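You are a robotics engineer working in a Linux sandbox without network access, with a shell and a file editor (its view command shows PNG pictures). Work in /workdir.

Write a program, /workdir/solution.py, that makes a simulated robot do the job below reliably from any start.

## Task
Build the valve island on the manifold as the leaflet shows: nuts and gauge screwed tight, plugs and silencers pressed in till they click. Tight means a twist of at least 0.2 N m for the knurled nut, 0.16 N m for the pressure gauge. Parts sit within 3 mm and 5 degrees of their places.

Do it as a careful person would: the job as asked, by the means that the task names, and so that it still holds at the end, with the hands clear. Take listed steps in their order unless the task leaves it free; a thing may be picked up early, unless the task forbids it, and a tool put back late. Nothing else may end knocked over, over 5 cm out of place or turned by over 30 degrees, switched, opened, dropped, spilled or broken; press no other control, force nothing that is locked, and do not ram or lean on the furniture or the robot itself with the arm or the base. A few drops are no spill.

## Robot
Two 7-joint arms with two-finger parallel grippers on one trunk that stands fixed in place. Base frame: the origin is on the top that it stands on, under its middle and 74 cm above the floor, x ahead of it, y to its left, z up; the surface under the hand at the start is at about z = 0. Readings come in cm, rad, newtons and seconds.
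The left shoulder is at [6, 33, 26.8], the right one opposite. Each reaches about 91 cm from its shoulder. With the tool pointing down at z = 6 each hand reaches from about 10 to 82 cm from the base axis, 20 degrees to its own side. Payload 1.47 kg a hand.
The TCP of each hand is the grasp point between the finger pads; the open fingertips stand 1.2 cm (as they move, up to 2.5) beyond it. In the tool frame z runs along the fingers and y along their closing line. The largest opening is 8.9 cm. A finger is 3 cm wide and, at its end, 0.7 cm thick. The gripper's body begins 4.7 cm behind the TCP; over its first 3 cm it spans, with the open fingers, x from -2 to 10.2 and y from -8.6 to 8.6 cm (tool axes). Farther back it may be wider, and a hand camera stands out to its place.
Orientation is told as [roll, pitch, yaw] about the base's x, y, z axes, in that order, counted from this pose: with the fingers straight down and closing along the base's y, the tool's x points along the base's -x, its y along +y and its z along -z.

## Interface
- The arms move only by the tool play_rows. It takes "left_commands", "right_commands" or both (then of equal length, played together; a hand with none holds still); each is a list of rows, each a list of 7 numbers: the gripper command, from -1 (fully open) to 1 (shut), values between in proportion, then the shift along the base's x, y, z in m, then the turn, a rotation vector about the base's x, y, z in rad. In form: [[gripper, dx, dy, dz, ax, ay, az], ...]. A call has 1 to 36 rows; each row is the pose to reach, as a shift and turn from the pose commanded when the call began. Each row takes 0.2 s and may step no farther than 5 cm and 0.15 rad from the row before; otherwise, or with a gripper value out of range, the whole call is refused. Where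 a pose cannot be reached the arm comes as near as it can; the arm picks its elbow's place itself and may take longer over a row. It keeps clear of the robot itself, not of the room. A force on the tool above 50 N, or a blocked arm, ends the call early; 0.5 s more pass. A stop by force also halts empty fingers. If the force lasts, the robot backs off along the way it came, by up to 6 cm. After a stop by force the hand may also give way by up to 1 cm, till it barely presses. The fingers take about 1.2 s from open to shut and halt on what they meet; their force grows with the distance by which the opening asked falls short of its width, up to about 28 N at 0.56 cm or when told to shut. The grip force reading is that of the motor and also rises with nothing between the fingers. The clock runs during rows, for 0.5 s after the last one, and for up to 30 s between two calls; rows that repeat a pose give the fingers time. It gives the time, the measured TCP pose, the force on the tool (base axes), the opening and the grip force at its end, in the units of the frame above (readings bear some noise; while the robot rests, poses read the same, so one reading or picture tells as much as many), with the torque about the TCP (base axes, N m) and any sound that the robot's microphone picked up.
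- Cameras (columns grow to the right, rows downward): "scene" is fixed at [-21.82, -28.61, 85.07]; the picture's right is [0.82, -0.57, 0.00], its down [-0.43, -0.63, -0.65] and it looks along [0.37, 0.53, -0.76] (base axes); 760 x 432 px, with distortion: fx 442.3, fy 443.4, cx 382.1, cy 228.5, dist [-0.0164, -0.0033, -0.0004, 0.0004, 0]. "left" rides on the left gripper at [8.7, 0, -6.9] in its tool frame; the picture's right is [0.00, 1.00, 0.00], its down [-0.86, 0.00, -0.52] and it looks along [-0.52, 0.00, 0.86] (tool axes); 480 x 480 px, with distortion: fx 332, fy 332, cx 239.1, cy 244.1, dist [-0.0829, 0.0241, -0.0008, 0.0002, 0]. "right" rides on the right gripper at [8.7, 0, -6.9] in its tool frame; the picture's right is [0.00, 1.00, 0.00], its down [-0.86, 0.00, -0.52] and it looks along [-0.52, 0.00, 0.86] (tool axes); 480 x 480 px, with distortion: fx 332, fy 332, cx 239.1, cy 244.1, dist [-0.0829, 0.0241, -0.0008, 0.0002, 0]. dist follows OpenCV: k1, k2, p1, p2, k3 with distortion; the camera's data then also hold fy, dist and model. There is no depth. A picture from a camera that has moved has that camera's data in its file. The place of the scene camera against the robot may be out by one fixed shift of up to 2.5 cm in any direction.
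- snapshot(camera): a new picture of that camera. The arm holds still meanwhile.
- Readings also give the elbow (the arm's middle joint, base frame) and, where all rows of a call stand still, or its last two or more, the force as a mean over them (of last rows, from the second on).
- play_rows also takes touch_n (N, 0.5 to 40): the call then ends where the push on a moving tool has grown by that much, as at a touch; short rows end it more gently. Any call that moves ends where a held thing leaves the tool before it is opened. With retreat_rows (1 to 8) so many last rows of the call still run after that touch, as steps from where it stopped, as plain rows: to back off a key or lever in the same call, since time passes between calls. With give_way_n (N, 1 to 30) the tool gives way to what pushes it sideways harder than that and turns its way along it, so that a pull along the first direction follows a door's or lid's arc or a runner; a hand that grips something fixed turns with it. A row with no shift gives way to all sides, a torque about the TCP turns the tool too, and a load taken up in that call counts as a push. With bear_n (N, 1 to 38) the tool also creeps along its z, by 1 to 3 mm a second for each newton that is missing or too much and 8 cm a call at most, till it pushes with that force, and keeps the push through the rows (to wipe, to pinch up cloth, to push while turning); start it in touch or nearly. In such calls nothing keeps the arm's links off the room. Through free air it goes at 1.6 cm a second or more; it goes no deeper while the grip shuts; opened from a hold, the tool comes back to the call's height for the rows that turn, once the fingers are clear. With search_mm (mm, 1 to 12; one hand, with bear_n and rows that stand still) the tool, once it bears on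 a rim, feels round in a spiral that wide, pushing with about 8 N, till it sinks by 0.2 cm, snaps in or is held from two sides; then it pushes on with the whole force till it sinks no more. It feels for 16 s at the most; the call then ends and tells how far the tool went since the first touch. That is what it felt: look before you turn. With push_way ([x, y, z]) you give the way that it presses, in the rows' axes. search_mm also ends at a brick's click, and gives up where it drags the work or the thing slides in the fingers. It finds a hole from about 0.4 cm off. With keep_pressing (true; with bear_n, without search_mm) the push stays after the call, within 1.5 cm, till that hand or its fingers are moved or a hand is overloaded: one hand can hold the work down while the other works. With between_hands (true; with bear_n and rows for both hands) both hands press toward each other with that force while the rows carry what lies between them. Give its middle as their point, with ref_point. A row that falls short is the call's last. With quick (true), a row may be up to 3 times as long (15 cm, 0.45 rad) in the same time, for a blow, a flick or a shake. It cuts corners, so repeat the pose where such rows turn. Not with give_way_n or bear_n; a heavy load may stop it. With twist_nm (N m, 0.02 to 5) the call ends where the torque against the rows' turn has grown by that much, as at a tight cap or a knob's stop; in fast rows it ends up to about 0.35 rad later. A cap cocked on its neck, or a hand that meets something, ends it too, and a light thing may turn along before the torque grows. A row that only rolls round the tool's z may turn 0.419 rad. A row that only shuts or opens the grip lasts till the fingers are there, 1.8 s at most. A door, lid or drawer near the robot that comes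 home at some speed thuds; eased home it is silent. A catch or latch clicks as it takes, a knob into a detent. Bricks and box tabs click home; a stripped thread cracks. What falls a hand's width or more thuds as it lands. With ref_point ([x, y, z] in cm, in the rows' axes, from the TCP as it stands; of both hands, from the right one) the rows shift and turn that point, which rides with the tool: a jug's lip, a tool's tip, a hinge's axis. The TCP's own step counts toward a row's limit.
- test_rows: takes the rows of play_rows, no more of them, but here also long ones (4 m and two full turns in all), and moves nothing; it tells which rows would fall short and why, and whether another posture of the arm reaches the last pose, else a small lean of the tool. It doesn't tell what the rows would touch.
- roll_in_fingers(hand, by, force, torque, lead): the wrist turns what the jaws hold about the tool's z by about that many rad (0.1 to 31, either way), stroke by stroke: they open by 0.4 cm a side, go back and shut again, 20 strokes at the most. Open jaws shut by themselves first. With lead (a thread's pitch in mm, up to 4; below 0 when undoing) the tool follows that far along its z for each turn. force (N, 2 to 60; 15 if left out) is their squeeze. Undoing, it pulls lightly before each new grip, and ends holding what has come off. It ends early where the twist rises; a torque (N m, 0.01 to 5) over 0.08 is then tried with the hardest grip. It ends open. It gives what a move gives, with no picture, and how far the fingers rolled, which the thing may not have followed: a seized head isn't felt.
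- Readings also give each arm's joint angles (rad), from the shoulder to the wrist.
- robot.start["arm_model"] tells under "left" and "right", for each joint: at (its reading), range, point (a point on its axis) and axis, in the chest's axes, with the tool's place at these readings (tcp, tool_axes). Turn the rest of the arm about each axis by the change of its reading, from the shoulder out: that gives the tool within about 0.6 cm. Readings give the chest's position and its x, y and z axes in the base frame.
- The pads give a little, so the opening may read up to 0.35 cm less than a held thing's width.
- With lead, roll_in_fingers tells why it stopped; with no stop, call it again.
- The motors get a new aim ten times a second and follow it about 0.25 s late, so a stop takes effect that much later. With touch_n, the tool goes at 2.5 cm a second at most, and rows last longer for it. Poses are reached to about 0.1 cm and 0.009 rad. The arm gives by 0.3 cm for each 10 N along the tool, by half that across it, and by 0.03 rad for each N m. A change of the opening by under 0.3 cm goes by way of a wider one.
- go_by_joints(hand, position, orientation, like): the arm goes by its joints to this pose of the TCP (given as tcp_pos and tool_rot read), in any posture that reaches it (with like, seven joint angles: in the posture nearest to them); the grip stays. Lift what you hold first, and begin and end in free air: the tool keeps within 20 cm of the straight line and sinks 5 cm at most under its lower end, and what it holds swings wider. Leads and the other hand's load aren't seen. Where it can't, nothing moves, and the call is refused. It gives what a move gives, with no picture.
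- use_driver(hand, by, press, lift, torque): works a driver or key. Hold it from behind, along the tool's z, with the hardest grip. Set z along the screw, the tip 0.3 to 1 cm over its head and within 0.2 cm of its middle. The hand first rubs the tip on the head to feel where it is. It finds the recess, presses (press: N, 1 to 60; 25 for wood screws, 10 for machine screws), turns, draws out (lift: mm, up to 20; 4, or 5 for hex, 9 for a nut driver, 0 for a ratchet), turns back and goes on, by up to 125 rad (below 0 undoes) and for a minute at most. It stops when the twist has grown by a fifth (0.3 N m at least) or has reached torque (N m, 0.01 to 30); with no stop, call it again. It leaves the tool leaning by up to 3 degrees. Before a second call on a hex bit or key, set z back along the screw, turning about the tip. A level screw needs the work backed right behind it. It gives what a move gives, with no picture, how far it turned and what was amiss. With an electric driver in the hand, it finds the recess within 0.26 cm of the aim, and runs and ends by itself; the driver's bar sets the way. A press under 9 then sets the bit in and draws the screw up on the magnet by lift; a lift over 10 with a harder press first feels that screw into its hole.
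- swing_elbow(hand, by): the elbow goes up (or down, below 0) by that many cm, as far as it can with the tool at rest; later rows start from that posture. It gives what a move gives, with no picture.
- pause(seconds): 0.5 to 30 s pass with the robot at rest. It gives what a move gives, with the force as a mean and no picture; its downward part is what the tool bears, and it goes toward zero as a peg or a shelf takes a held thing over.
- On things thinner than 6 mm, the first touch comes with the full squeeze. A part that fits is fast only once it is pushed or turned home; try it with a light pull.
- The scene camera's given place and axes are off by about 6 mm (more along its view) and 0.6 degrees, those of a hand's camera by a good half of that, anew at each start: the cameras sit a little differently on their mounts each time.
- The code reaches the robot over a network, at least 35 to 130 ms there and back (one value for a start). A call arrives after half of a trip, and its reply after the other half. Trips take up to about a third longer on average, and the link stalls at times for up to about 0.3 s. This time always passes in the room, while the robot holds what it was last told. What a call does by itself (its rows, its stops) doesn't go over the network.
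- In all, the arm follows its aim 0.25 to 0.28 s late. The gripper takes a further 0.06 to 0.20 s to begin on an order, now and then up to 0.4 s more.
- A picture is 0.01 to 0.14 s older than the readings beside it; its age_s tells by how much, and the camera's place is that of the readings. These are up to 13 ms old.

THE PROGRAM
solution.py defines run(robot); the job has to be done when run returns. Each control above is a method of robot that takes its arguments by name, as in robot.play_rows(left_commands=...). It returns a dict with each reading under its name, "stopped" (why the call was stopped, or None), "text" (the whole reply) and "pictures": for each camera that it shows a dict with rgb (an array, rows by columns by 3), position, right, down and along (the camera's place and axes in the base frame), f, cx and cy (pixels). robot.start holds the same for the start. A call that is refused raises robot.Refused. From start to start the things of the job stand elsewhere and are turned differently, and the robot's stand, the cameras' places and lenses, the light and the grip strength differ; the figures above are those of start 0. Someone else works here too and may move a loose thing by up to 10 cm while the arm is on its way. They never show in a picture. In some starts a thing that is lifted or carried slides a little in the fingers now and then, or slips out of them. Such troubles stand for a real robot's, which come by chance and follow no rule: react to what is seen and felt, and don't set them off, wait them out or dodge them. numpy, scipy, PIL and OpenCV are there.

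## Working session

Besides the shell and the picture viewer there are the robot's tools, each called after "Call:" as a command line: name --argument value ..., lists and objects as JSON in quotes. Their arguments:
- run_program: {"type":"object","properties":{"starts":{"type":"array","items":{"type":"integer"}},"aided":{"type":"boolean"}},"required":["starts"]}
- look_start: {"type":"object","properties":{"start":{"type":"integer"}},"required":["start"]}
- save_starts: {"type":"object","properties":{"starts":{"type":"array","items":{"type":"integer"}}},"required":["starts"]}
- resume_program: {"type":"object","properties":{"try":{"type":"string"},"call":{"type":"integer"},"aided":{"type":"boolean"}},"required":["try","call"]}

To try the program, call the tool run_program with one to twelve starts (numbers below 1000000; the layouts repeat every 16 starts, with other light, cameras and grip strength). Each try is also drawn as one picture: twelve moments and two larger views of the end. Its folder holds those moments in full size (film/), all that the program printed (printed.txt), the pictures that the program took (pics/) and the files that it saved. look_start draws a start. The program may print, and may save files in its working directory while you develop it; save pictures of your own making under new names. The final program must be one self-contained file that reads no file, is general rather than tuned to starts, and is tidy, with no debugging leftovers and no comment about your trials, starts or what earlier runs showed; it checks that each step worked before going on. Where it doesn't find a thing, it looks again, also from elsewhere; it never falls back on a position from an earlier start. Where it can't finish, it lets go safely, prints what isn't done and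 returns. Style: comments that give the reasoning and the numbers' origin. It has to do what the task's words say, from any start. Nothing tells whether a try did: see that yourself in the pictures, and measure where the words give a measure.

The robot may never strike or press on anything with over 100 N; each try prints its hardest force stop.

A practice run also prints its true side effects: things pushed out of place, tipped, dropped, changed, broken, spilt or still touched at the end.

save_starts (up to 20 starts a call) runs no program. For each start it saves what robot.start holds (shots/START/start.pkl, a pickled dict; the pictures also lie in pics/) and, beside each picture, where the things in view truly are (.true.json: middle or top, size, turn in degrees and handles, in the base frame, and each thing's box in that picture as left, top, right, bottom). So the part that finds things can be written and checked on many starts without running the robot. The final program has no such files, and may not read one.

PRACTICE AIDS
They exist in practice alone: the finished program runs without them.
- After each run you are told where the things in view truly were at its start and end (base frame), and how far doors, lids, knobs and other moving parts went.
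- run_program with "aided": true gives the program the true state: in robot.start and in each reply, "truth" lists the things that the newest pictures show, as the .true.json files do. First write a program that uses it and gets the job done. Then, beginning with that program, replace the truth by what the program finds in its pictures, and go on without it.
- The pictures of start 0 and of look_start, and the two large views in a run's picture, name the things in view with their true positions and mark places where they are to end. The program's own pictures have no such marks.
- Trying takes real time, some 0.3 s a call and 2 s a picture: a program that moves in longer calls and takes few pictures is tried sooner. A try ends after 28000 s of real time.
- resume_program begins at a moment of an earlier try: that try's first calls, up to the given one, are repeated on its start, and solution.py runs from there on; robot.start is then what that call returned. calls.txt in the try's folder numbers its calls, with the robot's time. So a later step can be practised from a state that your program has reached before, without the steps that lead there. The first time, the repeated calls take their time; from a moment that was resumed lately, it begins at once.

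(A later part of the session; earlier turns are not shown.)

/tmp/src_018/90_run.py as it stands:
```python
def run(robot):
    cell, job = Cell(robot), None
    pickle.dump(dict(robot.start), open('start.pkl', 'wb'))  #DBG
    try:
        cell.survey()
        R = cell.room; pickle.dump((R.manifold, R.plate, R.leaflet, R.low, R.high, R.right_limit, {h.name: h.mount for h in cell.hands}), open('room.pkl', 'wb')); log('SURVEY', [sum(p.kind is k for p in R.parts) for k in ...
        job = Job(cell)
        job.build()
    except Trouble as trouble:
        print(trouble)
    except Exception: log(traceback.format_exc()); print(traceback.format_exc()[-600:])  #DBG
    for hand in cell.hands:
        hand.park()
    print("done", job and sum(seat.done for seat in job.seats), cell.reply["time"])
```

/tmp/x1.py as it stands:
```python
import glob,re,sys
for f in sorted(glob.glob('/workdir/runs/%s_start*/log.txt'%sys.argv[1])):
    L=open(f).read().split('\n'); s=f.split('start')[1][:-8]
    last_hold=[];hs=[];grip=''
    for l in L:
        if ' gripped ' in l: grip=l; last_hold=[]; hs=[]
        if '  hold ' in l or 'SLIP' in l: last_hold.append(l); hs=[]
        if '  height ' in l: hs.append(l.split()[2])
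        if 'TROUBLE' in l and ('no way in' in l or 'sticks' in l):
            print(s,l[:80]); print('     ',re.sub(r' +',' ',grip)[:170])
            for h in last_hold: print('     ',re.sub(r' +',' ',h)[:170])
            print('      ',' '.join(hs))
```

```bash
cd /workdir; cp dev/final_A.py solution.py; for d in runs/028_*; do echo "== $d drops $(grep -c DROP $d/log.txt) slips $(grep -c 'has slipped' $d/log.txt)"; grep -hE "TROUBLE|shove|hunch|GAVEUP|DROP" $d/log.txt | grep -v "has slipped" | awk '/DROP/{last=$0; next} {if(last!=""){print last; last=""} print}' | cut -c1-118 | tr -s ' '; done
```

```text
== runs/028_start11 drops 12 slips 13
1157.7 DROP nut from [ 19.46 -20.31 9.02] at [ 18.83 -18.23 10.61]
1171.0 shove nut [ 40.82 -38.22 1.22] right cost 4.8 w0.0 1.2 at [ 37.84 -38.77 4.87] lean 15 open 0.0 q [-0.04
1347.7 shove nut [ 26.26 -61.75 1.32] right cost 5.5 w0.0 1.3 at [ 23.45 -61.27 4.75] lean 15 open 0.0 q [-1.15
1749.5 DROP silencer from [ 21.35 -31.83 11.12] at [ 27.58 -22.64 31.35]
1842.6 shove silencer [ 36.59 -36.5 0.8 ] right cost 1.8 w0.0 0.4 at [ 32.09 -36.5 3.13] lean 0 open 0.0 q [-
== runs/028_start12 drops 11 slips 13
 290.6 DROP blue valve from [-11.41 12.88 9.33] at [ 2.4 19.71 29.87]
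 547.2 TROUBLE the top of the blue valve of station 4 was 0.8 cm off its height
 690.3 TROUBLE the fingers shut to 0.0 cm on the coil
1337.6 DROP nut from [ 1.09 -35.45 13.49] at [ 5.38 -19.85 17.27]
1474.7 shove nut [ 37.99 -25.59 1.32] right cost 5.2 w0.0 0.1 at [ 37.54 -22.45 3.54] lean 0 open 0.0 q [ 0.32 
== runs/028_start14 drops 11 slips 11
1067.1 DROP coil from [ 9.02 31.66 9.34] at [ 2.25 33.72 11.17]
2056.7 GAVEUP coil of station 4
== runs/028_start15 drops 6 slips 7
 132.2 TROUBLE the plug is not between the fingers as it should be
 161.0 TROUBLE the plug is not between the fingers as it should be
 298.4 TROUBLE the fingers shut to 0.0 cm on the gold valve
 755.7 DROP nut from [ 7.65 -27.91 13.41] at [ 11.05 -16.48 16.05]
 772.2 hunch nut [ 31.49 -33.92 0.8 ] 8.45 0 [ 32.48 -33.84 1.32]
 772.2 shove nut [ 32.48 -33.84 1.32] right cost 15.2 w0.0 3.0 at [ 36.23 -35.49 6.78] lean 60 open 0.0 q [ 0.6
 942.8 DROP nut from [ -1.79 -34.84 13.31] at [ 6.13 -11.23 17.56]
 962.4 hunch nut [ 39.84 -31.91 0.8 ] 16.27 0 [ 39.86 -31.51 0.8 ]
 962.4 shove nut [ 39.86 -31.51 0.8 ] right cost 16.6 w0.0 3.5 at [ 35.65 -29.38 6.36] lean 60 open 0.0 q [ 0.7
1160.5 hunch nut [39.07 -1.14 1.22] 19.43 0 [39.51 -1.41 0.8 ]
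1160.5 shove nut [39.51 -1.41 0.8 ] right cost 8.0 w0.0 2.0 at [45.55 9.9 3.33] lean 45 open 0.0 q [0.55 0.49 0
1190.7 TROUBLE no loose nut is to be seen
1237.1 hunch nut [ 45.76 -58.68 1.32] 10.41 0 [ 45.89 -58.25 0.8 ]
1237.1 shove nut [ 45.89 -58.25 0.8 ] right cost 16.5 w0.0 2.0 at [ 58.17 -54.52 3.33] lean 45 open 0.0 q [-0.7
1263.2 TROUBLE no loose nut is to be seen
1301.5 hunch nut [ 36.86 -25.33 1.32] 18.74 0 [ 37.08 -24.93 0.8 ]
1301.5 shove nut [ 37.08 -24.93 0.8 ] right cost 10.0 w0.0 3.1 at [ 34. -21.35 6.36] lean 60 open 0.0 q [ 0.7
1321.2 TROUBLE no loose nut is to be seen
1321.2 GAVEUP nut of station 3
1357.9 hunch nut [ 36.37 -24.64 1.22] 7.78 0 [ 36.84 -24.75 0.8 ]
1357.9 shove nut [ 36.84 -24.75 0.8 ] right cost 10.0 w0.0 3.1 at [ 33.77 -21.17 6.36] lean 60 open 0.0 q [ 0.7
1378.3 TROUBLE no loose nut is to be seen
1415.6 hunch nut [38.76 -1.24 1.22] 6.64 0 [39.5 -1.39 0.8 ]
1415.6 shove nut [39.5 -1.39 0.8 ] right cost 8.0 w0.0 2.0 at [45.55 9.92 3.33] lean 45 open 0.0 q [0.55 0.49 0
1442.1 TROUBLE no loose nut is to be seen
1478.5 hunch nut [ 46.01 -59.39 0.8 ] 6.31 0 [ 45.89 -58.17 0.8 ]
1478.5 shove nut [ 45.89 -58.17 0.8 ] right cost 16.5 w0.0 2.0 at [ 58.17 -54.45 3.33] lean 45 open 0.0 q [-0.7
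1506.0 TROUBLE no loose nut is to be seen
1506.0 GAVEUP nut of station 4
== runs/028_start2 drops 10 slips 10
 200.2 DROP gold valve from [-14.26 7.47 10.65] at [-4.47 8.95 15.77]
 312.9 TROUBLE the left arm finds no clear way
 591.2 TROUBLE the left arm finds no clear way
 591.2 TROUBLE the left arm finds no clear way
 811.2 TROUBLE the gold valve is not between the fingers as it should be
 913.2 TROUBLE the gold valve is not between the fingers as it should be
 993.1 TROUBLE the gold valve is not between the fingers as it should be
1130.3 TROUBLE the fingers shut to 0.0 cm on the coil
1330.7 DROP coil from [ 8.98 40.16 10.62] at [ 9.93 37.4 12.07]
1553.8 TROUBLE the fingers shut to 3.9 cm on the coil
1579.5 DROP coil from [10.12 5.05 11.39] at [ 2.06 -5.85 17.62]
1614.0 TROUBLE the top of the coil of station 4 was -1.2 cm off its height
1643.1 TROUBLE the top of the coil of station 4 was -1.2 cm off its height
1664.4 hunch coil [ 31.92 -23.79 1.38] 17.54 0 None
1703.8 hunch coil [ 30.48 -29.46 1.42] 10.67 0 [ 33.11 -27.9 1.38]
1703.8 shove coil [ 33.11 -27.9 1.38] right cost 11.0 w0.0 0.7 at [ 33.04 -24.93 4.64] lean 0 open 0.0 q [ 0.2
1715.7 TROUBLE the hand was stopped on its way to the coil
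1757.0 hunch coil [ 32.1 -31.62 1.38] 4.44 0 None
1757.0 TROUBLE no loose coil is to be seen
1757.0 GAVEUP coil of station 4
== runs/028_start4 drops 13 slips 13
1770.6 DROP plug from [-17.74 -30.84 11.06] at [-16.08 -30.9 12.62]
1803.0 TROUBLE the plug is not between the fingers as it should be
1830.8 TROUBLE the plug is not between the fingers as it should be
1906.2 TROUBLE the plug is not between the fingers as it should be
1935.5 TROUBLE the plug is not between the fingers as it should be
== runs/028_start6 drops 11 slips 12
1457.3 DROP plug from [-22.5 2.83 11.27] at [-4.12 6.48 20.24]
1580.8 hunch plug [ 9.98 -21.2 1.59] 7.48 0 None
1580.8 TROUBLE no loose plug is to be seen
1624.8 hunch plug [ 2.62 -46.24 1.59] 7.33 0 None
1624.8 TROUBLE no loose plug is to be seen
1666.3 hunch plug [50.07 24.64 1.59] 7.29 0 None
1666.3 TROUBLE no loose plug is to be seen
1666.3 GAVEUP plug of station 4
== runs/028_start8 drops 9 slips 9
 98.5 shove coil [11.68 24.35 1.38] right cost 4.6 w0.0 1.1 at [16.97 27.91 3.88] lean 30 open 0.0 q [1.25 0.48 
 198.9 DROP blue valve from [10.54 18.17 11.36] at [ 8.34 13.7 16.94]
 222.4 TROUBLE the fingers shut to 0.0 cm on the blue valve
1502.5 DROP plug from [ -7.21 -30.53 11.15] at [ -5.4 -24.84 13.91]
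1505.3 shove plug [ 25.41 -37.39 1.25] right cost 11.8 w0.0 0.8 at [ 30.11 -37.39 4.17] lean 15 open 0.0 q [-0.
1527.9 shove plug [ 24.26 -37.38 1.25] right cost 10.6 w0.0 1.4 at [ 29.36 -37.38 4.24] lean 30 open 0.0 q [-0.
1551.9 shove plug [ 23.83 -37.44 1.25] right cost 11.4 w0.0 1.4 at [ 28.93 -37.44 4.24] lean 30 open 0.0 q [-0.
1576.0 shove plug [ 23.42 -37.45 1.25] right cost 11.6 w0.0 1.3 at [ 28.52 -37.43 4.24] lean 30 open 0.0 q [-0.
1595.2 shove plug [ 22.93 -37.47 1.25] right cost 12.6 w0.0 1.3 at [ 27.68 -37.63 4.24] lean 30 open 0.0 q [-0.
1618.2 shove plug [ 22.22 -37.5 1.25] left cost 14.7 w0.0 1.6 at [ 25.82 -37.67 5.73] lean 30 open 0.0 q [ 1.2
1655.0 shove plug [ 22.17 -37.44 1.25] right cost 13.5 w0.0 1.4 at [ 27.25 -37.02 4.24] lean 30 open 0.0 q [-0.
1678.8 shove plug [ 21.74 -37.52 1.25] right cost 13.4 w0.0 1.3 at [ 24.91 -39.47 5.73] lean 30 open 0.0 q [-0.
```

```bash
cd /workdir; ls; md5sum solution.py dev/final_A.py; wc -l dev/src/*; ls runs | tail -30
```

```text
dev
pics
runs
shots
solution.py
start0
9275c8d5d7a09330711cb079f756b9e0  solution.py
9275c8d5d7a09330711cb079f756b9e0  dev/final_A.py
    42 dev/src/00_head.py
    31 dev/src/05_debug.py
   169 dev/src/10_geometry.py
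   188 dev/src/20_arm.py
   125 dev/src/30_picture.py
    61 dev/src/32_colours.py
   169 dev/src/33_shapes.py
    73 dev/src/35_kinds.py
   102 dev/src/36_manifold.py
    64 dev/src/38_edges.py
   200 dev/src/39_match.py
   147 dev/src/40_room.py
   354 dev/src/50_motion.py
   131 dev/src/60_survey.py
   244 dev/src/70_grasps.py
   458 dev/src/80_handling.py
   369 dev/src/85_job.py
    27 dev/src/90_run.py
  2954 total
025_start98
025_start99
026_start112
026_start114
026_start115
026_start116
026_start117
026_start120
026_start123
026_start125
026_start126
026_start127
027_start128
027_start129
027_start130
027_start131
027_start132
027_start133
027_start134
027_start135
027_start136
027_start137
028_start11
028_start12
028_start14
028_start15
028_start2
028_start4
028_start6
028_start8
```

```bash
cd /workdir; cat dev/x1.py
```

```text
# ---- practice harness: lets parts go on purpose, to exercise the recovery ----
_RNG = np.random.default_rng(int(time.time() * 1000) % 2 ** 31 + os.getpid()); _DROPPED = set(); P_DROP, P_LIFT = 0.6, 0.3
_deliver = Job.deliver
def _dropping(self, hand, seat):
    if seat.name not in _DROPPED and hand.held.kind is seat.kind:
        _DROPPED.add(seat.name)
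        if _RNG.random() < P_DROP:
            kind, start = hand.held.kind, hand.pose[:3, 3]
            if _RNG.random() > P_LIFT:
                plan, direct = self.plan([hand], hand.held, seat)
                hand.other.park()
                path = None if plan is NO_PLAN else hand.route(plan.accesses[0].joints, hand.surroundings())
                if path is not None:
                    qs = np.concatenate([np.linspace(a, b, 20, endpoint=False) for a, b in zip(path, path[1:])])
                    way = hand.arm.forward(qs)[:, :3, 3]; far = np.concatenate([[0], np.cumsum(np.linalg.norm(np.diff(way, axis=0), axis=1))])
                    n = min(np.searchsorted(far, _RNG.random() * min(far[-1], 35)), len(qs) - 1)
                    stops = list(path[:n // 20 + 1]) + [qs[n]]
                    for a, b in zip(stops, stops[1:]):
                        if effort(a - b) > 0.02: hand.follow(a, b)
            by, spin = np.append(_RNG.normal(0, 0.5, 2), 0.5), np.clip(_RNG.normal(0, 0.05, 3), -0.08, 0.08)
            hand.play([(hand.faces.width + 0.8, moved(hand.aim, k * by, k * spin)) for k in (1, 2, 3, 3)])
            log('DROP', kind.name, 'from', start - self.room.manifold[:3, 3], 'at', hand.pose[:3, 3] - self.room.manifold[:3, 3])
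            hand.grip(0.0)
    return _deliver(self, hand, seat)
Job.deliver = _dropping
class _GiveUp(Exception): pass
_log = log; _COUNT = [0]
def log(*a):
    _log(*a)
    if a and a[0] == 'SEAT': _COUNT[0] = 0
    if a and a[0] == 'TROUBLE':
        _COUNT[0] += 3 if 'no loose' in str(a[1]) else 1
        if _COUNT[0] > 6: raise _GiveUp()
def _build(self):
    self.mark_hemmed_in(); dead = set()
    for seat in self.seats:
        if seat.name[-1] in dead and 'station' in seat.name: continue
        try: self.fill(seat)
        except (Trouble, _GiveUp):
            _log('GAVEUP', seat.name); print('GAVEUP', seat.name); self.cell.lost.clear(); _COUNT[0] = -99; self.put_away()
            if seat.kind.shape.long: dead.add(seat.name[-1])
Job.build = _build
```

```bash
cd /workdir; cat dev/src/85_job.py dev/src/90_run.py
```

```text
# --------------------------------------------------------------------------------------
# The job
# --------------------------------------------------------------------------------------
def leaflet_seats(manifold):
    """The 19 places in the leaflet's order; stations count from the silencers' end."""
    valves = (BLUE_VALVE, GOLD_VALVE, GOLD_VALVE, BLUE_VALVE)
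    # Each layer of a station: its kinds, its x and z, and the seat's depth and entry.
    layers = ((valves, 0.0, MANIFOLD_TOP, 7.1, 0.9), ((COIL,) * 4, 0.2, 5.8, 4.1, 0.9),
              ((NUT,) * 4, STUD_X, 8.6, 1.3, 0.4), ((PLUG,) * 4, -2.2, 7.82, 0.77, 0.26))
    seats = [Seat(f"{kind.name} of station {number}", kind, manifold @ flat(x, y, z), *heights)
             for kinds, x, z, *heights in layers
             for number, (kind, y) in enumerate(zip(kinds, STATIONS), 1)]
    seats += [Seat(f"{name} silencer", SILENCER, manifold @ flat(*hole, 1.42), 1.38, 0.5)
              for name, hole in zip(("far", "near"), SILENCER_HOLES)]
    return seats + [Seat("gauge", GAUGE, manifold @ flat(*GAUGE_HOLE, 1.7), 1.1, 0.33)]


def pick_site(part):
    """A lift of 1.2 cm clears the plate's pins, and from 7 cm back the camera sees all the part."""
    return Site(same_poses(part.kind, part.pose), 1.2, 7.0, margins=(1.2, 0.6))


class Job:
    """The seats, and the choice of the next step toward filling them."""

    def __init__(self, cell):
        self.cell, self.room = cell, cell.room
        self.seats = leaflet_seats(cell.room.manifold)
        self.views = []  # (hand, point, picture) of the last close looks
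        self.followed = []  # the points where a part was suspected and looked for

    def build(self):
        self.mark_hemmed_in()
        for seat in self.seats:
            self.fill(seat)

    def fill(self, seat):
        """Takes one step after another from how things stand, till the seat's part is in place."""
        troubles = []
        for hand in self.cell.hands:
            hand.shunned.clear()
        log('SEAT', seat.name)  #DBG
        for _ in range(80):  # a seat takes 3 or 4 steps, and each mishap some 10 more
            try:
                holder = next((hand for hand in self.cell.hands if hand.held is not None), None)
                if self.cell.lost:
                    self.recover(seat, *self.cell.lost.pop())
                elif holder is not None:
                    self.deliver(holder, seat)
                elif seat.part is None:
                    self.fetch(seat)
                else:
                    self.finish(seat)
            except Trouble as trouble:
                troubles.append(str(trouble))
                log('TROUBLE', trouble)  #DBG
            if seat.done:
                return
            if len(troubles) > 14:
                break
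        raise Trouble(": ".join([f"gave up on the {seat.name}", *troubles[-1:]]))

    def put_away(self):
        """Sets down whatever the hands still hold."""
        for hand in self.cell.hands:
            hand.sure = False
            for _ in range(4):
                with contextlib.suppress(Trouble):
                    if hand.held is not None:
                        self.deliver(hand, self.seats[0])

    # ---- choosing ----

    def mark_hemmed_in(self):
        """Marks the parts that the growing island would put out of reach before their turn."""
        for part in self.room.parts:
            turn_comes = [seat.kind for seat in self.seats].index(part.kind)
            # 16 cm is half the island's width and the hand's 10.2 cm toward its camera.
            if np.abs(apply(inverse(self.room.manifold), part.middle)[0]) < 16:
                solids = self.room.solids(self.room.parts)
                island = [seat.kind.solid(seat.pose, 0.15) for seat in self.seats[:turn_comes + 3]]
                now, later = (plan_grasp(self.cell.hands, part.kind, grasps_for(part.kind),
                                         [pick_site(part)], solids + more).cost
                              for more in ([], island))
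                part.in_the_way = later >= max(now + 2, 7)
                log('   hemmed', part.kind.name, part.middle, now, later, part.in_the_way)  #DBG

    def spot(self, hand, seat, part, rest):
        """A site on the open table where this hand can leave a part for a hand that can fit it."""
        def off_best_reach(points, hand):  # an arm has most postures 35 to 51 cm from its foot
            return np.maximum(np.abs(np.linalg.norm(points - hand.arm.foot, axis=-1) - 43) - 8, 0)

        kind, goal = part.kind, seat.pose[:3, 3]
        points = np.mgrid[10:62:2, -80:80:2, 1:2].reshape(3, -1).T
        points = points[self.room.on_table(points, 8)]
        free = np.min([solid.distance(points) for solid in self.room.solids([part]) + COLUMNS
                       if solid.high[2] > 0.5], 0)
        fitter = min(self.cell.hands, key=lambda hand: off_best_reach(goal, hand))
        if part.moves % 3 != 2 and off_best_reach(goal, hand) < 12:
            fitter = hand
        awkward = off_best_reach(points, hand) + off_best_reach(points, fitter)
        merit = np.minimum(free, 12) - 0.25 * awkward
        merit[free < kind.shape.radius + 0.5] = -np.inf
        places = []
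        for _ in range(3):
            point = points[merit.argmax()]
            merit[np.linalg.norm(points - point, axis=1) < 8] = -np.inf
            for yaw in kind.yaws(rest, 8):
                pose = turn(Z, yaw) @ rest
                pose = moved(pose, (point - apply(pose, kind.shape.middle)) * (1, 1, 0))
                places.append(same_poses(kind, pose))
        return Site(np.concatenate(places), 1.2, 7.0)

    def stage(self, hand, seat, part, rest):
        """Where to set a part down in one of its ways of lying, and what it then costs to go on:
        9 points for one more pick and place, 16 for two.

        Unless it is upright, only a leaning grasp takes it further: it has to lie so that the
        hand has room for that.
        """
        site, upright = self.spot(hand, seat, part, rest), part.kind.rests[0]
        if rest is upright:
            return site, 9
        options = [(None, np.inf)]
        for extra, onward in ((9, seat.site), (16, self.spot(hand, seat, part, upright))):
            plan = plan_grasp(self.cell.hands, part.kind, grasps_for(part.kind), [site, onward],
                              self.room.solids([part]))
            if plan is not NO_PLAN:
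                place = plan.accesses[0].place
                options.append((Site(place[None], 1.2, 7.0), extra + plan.cost / 2))
        return min(options, key=lambda option: option[1])

    def plan(self, hands, part, seat):
        """How to get a part, loose or held, to its seat; and whether that goes directly.

        If not, it is first set down in the open: upright if it can be, else on end or as it lies.
        """
        kind, solids = part.kind, self.room.solids([part])
        if hands[0].held is part:
            sites = []
            grasps = Grasps([inverse(hands[0].hold)], [hands[0].faces], [0], [0], leeway=-0.08)
        else:
            sites = [pick_site(part)]
            grasps = grasps_for(kind)
        best = direct = NO_PLAN
        if kind is seat.kind and (hands[0].sure or sites):
            best = direct = plan_grasp(hands, kind, grasps, sites + [seat.site], solids)
        own_seat = next(seat for seat in self.seats if seat.kind is kind and not seat.done)
        ups = same_poses(kind, part.pose)[:, 2, :3]
        lying = max(kind.rests, key=lambda rest: (ups @ rest[2, :3]).max())
        for rest, hand in itertools.product(kind.stages + [lying], hands):
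            wear = 8 * part.moves  # moving a part about again and again leads nowhere
            if best.cost < wear + (9 if rest is kind.rests[0] else 13):
                continue
            site = self.spot(hand, own_seat, part, rest)
            anywhere = plan_grasp([hand], kind, grasps, sites + [site], solids)
            if anywhere is NO_PLAN:
                continue
            site, extra = self.stage(hand, own_seat, part, rest)
            plan = plan_grasp([hand], kind, grasps, sites + [site], solids) if site else NO_PLAN
            if plan is NO_PLAN:
                plan, extra = anywhere, 30 if rest is lying else 22
            if plan.cost + extra + wear < best.cost:
                best = plan._replace(cost=plan.cost + extra + wear)
        log('   plan', kind.name, part.middle, 'tilt %.0f' % math.degrees(tilt_of(part.pose)), 'sharp %.0f' % part.sharpness, 'direct' if best is direct else 'RESTAGE', log_plan(best))  #DBG
        return best, best is direct

    # ---- looking ----

    def look_at(self, point, distance, afresh=()):
        """Pictures a place with the hand that is better placed for it."""
        hands = sorted(self.cell.hands,
                       key=lambda hand: abs(np.linalg.norm(point - hand.arm.foot) - 38))
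        for hand in hands:
            try:
                picture = hand.view(point, distance, leans=(-0.3, 0, -0.54, -0.8, 0.3, -1.1),
                                    unlike=self.last_views(hand, point))
            except Trouble:
                if hand is hands[-1]:
                    raise
            else:
                self.views = self.views[-2:] + [(hand, point, picture)]
                self.room.observe(picture, afresh)
                return picture

    def last_views(self, hand, point):
        return [picture for other, place, picture in self.views
                if other is hand and np.linalg.norm(place - point) < 3]

    def look_closely(self, part):
        """Looks at a part from up to three sides till it shows sharply. One that is partly hidden
        from every side has to do as it shows; one that is not recognised at all isn't there."""
        part.sharpness = min(part.sharpness, SHARP / 4)
        for distance in (17, 20, 24):
            self.look_at(part.middle, distance, [part])
            if part not in self.room.parts or part.sharpness >= SHARP:
                return
        if part.sharpness > SHARP / 4:
            part.sharpness = SHARP
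        else:
            self.room.parts.remove(part)

    def loose(self, kind):
        return [part for part in self.room.parts if part.kind is kind and not part.fitted]

    def search(self, kind):
        """Looks over the whole table for a kind of part, from other places than before."""
        pictures = []
        for _, picture in self.cell.sweep():
            pictures.append(picture)
            self.room.observe(picture)
            if self.loose(kind):
                return
        self.follow_up(kind, pictures)
        if not self.loose(kind):
            raise Trouble(f"no loose {kind.name} is to be seen")

    def follow_up(self, kind, pictures):
        """Looks closely where most pictures hint at a part that none of them bears out. If it isn't
        recognised from there either, it may lean on something, so it is pushed off that."""
        def near(point, other):
            return np.linalg.norm((point - other)[:2]) < kind.shape.radius

        def promise(point):
            score = sum(score for score, part in hunches if near(part.middle, point))
            return score / 3 ** sum(near(place, point) for place in self.followed)

        hunches = [hunch for picture in pictures for hunch in self.room.hunches(picture, kind)]
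        if not hunches:
            return
        point, known = max((part.middle for _, part in hunches), key=promise), len(self.loose(kind))
        self.followed.append(point)
        picture = self.look_at(point, 22)
        part = next((part for _, part in self.room.hunches(picture, kind)
                     if near(part.middle, point)), None)
        log('   hunch', kind.name, point, promise(point), len(self.loose(kind)) - known, part and part.middle)  #DBG
        if part is not None and len(self.loose(kind)) <= known:
            self.push_out(part)

    # ---- the steps ----

    def fetch(self, seat):
        """Goes for the part that is easiest to bring to a seat, and takes it if it is as seen."""
        parts = [part for part in self.room.parts if part.in_the_way] or self.loose(seat.kind)
        if not parts:
            return self.search(seat.kind)
        options = []
        parts.sort(key=lambda part: (-part.moves, tilt_of(part.pose), -part.sharpness))
        for part in parts:
            options.append((*self.plan(self.cell.hands, part, seat), part))
            if options[-1][0].cost < 3.5:  # plain at both ends: no other would do much better
                break
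        plan, direct, part = min(options, key=lambda option: option[0].cost)
        if not direct or plan is NO_PLAN:
            blurred = [part for part in parts if part.sharpness < SHARP]
            if blurred:
                return self.look_closely(blurred[0])
        if plan is NO_PLAN:
            return self.push_out(part)

        hand = plan.hand
        approach(hand, plan.accesses[0])
        picture = hand.look()
        self.room.observe(picture, [part])
        log('   seen', part in self.room.parts, 'sharp %.0f' % part.sharpness, log_truth(part, picture))  #DBG
        if part not in self.room.parts:
            return self.look_at(part.middle, 34)  # it can't have been moved far
        if part.sharpness < SHARP:
            return self.look_closely(part)
        plan, _ = self.plan([hand], part, seat)
        if plan is not NO_PLAN:
            # A plan that begins elsewhere is left to the next step, which travels and looks anew.
            access = plan.accesses[0]
            by, spin = difference(access.way[-1], hand.aim)
            if (np.linalg.norm(by) < 2.5 and np.linalg.norm(spin) < 0.3
                    and np.abs(access.joints - hand.joints).max() < 0.5):
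                hand.grip(access.opening)
                hand.line(access.way[-1])
                try:
                    take(hand, part, plan)
                except Trouble:
                    if part in self.room.parts:  # it may have been moved at the last moment
                        self.look_at(part.middle, 30, [part])
                    raise

    def push_out(self, part):
        """Shoves a part that can't be taken as it lies, and looks where it has got to."""
        plan = plan_shove(self.cell, part)
        log('   shove', part.kind.name, part.middle, log_plan(plan))  #DBG
        if plan is NO_PLAN:
            part.in_the_way = False
            raise Trouble(f"no hand gets at a {part.kind.name}")
        shove(part, plan)
        self.look_at(part.middle, 28)

    def deliver(self, hand, seat):
        """Brings the held part to its seat, or to where it can be taken better."""
        plan, direct = self.plan([hand], hand.held, seat)
        if plan is NO_PLAN:
            raise Trouble(f"there is no place for the {hand.held.kind.name} as it is held")
        access = plan.accesses[0]
        approach(hand, access)
        if not direct:
            set_down(hand, access)
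        elif not follow_slip(hand):
            Insertion(hand, seat, access).run()

    def recover(self, seat, kind, point):
        """Looks for a part that has got away. It may have dropped into its seat."""
        known, pictures = len(self.loose(kind)), []
        over_seat = kind is seat.kind and np.linalg.norm((point - seat.pose[:3, 3])[:2]) < 5
        for distance in (30, 40, 52):
            pictures.append(self.look_at(point * (1, 1, 0), distance))
            if len(self.loose(kind)) > known:
                return
            if over_seat and self.shows(seat, pictures[-1], 0.7):
                seat.part = Part(kind, seat.pose)
                seat.part.fitted = seat.suspect = True
                return self.room.parts.append(seat.part)
        self.follow_up(kind, pictures)

    @staticmethod
    def shows(seat, picture, within):
        """Whether a picture shows a seat's part within so many cm of its place."""
        freedom = np.diag([0.1, 0.1, 0.3, 0.02, 0.02, 0.03])
        pose, support = fit_edges(seat.kind.shape, seat.pose, [picture], freedom,
                                  reaches=(8, 5, 3, 2, 2))
        by, spin = difference(pose, seat.pose)
        log('   SEATED', seat.name, 'support %.2f' % support, by, spin, log_truth(Part(seat.kind, seat.pose), picture))  #DBG
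        straight = np.linalg.norm(spin) < 0.07  # 4 degrees, of the 5 that the task allows
        return support > 0.42 and np.linalg.norm(by) < within and straight

    def finish(self, seat):
        """One step toward a part that is fast in its seat and known to be in its place. Where a
        picture doesn't show that, the fingertips have the last word."""
        hand = min(self.cell.hands, key=lambda hand: hand.parked)
        if seat.fast and self.shows(seat, hand.look(), 0.27):  # the task allows 0.3 cm
            seat.done = True
        elif seat.kind in TIGHT and not seat.fast and not seat.suspect:
            seat.fast = Screwing(self.cell, seat).run()
            seat.suspect = False
        else:
            self.feel(seat)

    def feel(self, seat):
        """Presses on a seat's part and acts on the height at which that stands."""
        height, part = press(self.cell, seat), seat.part
        # A part that still stands on its pin or its catch is at least 0.33 cm too high.
        seat.done = abs(height) < 0.18 and (seat.fast or seat.kind not in TIGHT)
        if seat.done:
            return
        seat.fast = seat.suspect = False
        if height < -0.3:
            seat.part = None
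            self.room.parts.remove(part)
            self.cell.lost.append((seat.kind, seat.pose[:3, 3]))
        elif seat.kind not in TIGHT or height > seat.depth - seat.entry:
            # It is taken out, to be set down and looked at before it is put in anew.
            places = same_poses(seat.kind, moved(seat.pose, height * Z))
            site = Site(places, seat.site.rise - height, 4.0)
            plan = plan_grasp(self.cell.hands, seat.kind, grasps_for(seat.kind), [site, seat.site],
                              self.room.solids([part]))
            if plan is not NO_PLAN:
                approach(plan.hand, plan.accesses[0])
                take(plan.hand, part, plan)
                seat.part, part.fitted, plan.hand.sure = None, False, False
        raise Trouble(f"the top of the {seat.name} was {height:.1f} cm off its height")


def run(robot):
    """Builds the island. Where that fails, it tells what isn't done and sets down what it holds."""
    cell, job = Cell(robot), None
    pickle.dump(dict(robot.start), open('start.pkl', 'wb'))  #DBG
    try:
        for tries_left in (2, 1, 0):
            try:
                cell.survey()
                break
            except Trouble:
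                log('TROUBLE in survey', traceback.format_exc()[-200:])  #DBG
                if not tries_left:
                    raise
        R = cell.room; pickle.dump((R.manifold, R.plate, R.leaflet, R.low, R.high, R.right_limit, {h.name: h.mount for h in cell.hands}), open('room.pkl', 'wb')); log('SURVEY', [sum(p.kind is k for p in R.parts) for k in KINDS])  #DBG
        job = Job(cell)
        job.build()
        print("The valve island is built.")
    except Exception as trouble:  # whatever it is, the hands are to end empty and clear
        log(traceback.format_exc())  #DBG
        undone = [seat.name for seat in job.seats if not seat.done] if job else ["all of it"]
        print(f"Stopped, {trouble}. Not done: {', '.join(undone)}.")
        if job:
            job.put_away()
    for hand in cell.hands:
        with contextlib.suppress(Trouble):
            hand.park()
    print("done", job and sum(seat.done for seat in job.seats), cell.reply["time"])  #DBG
```

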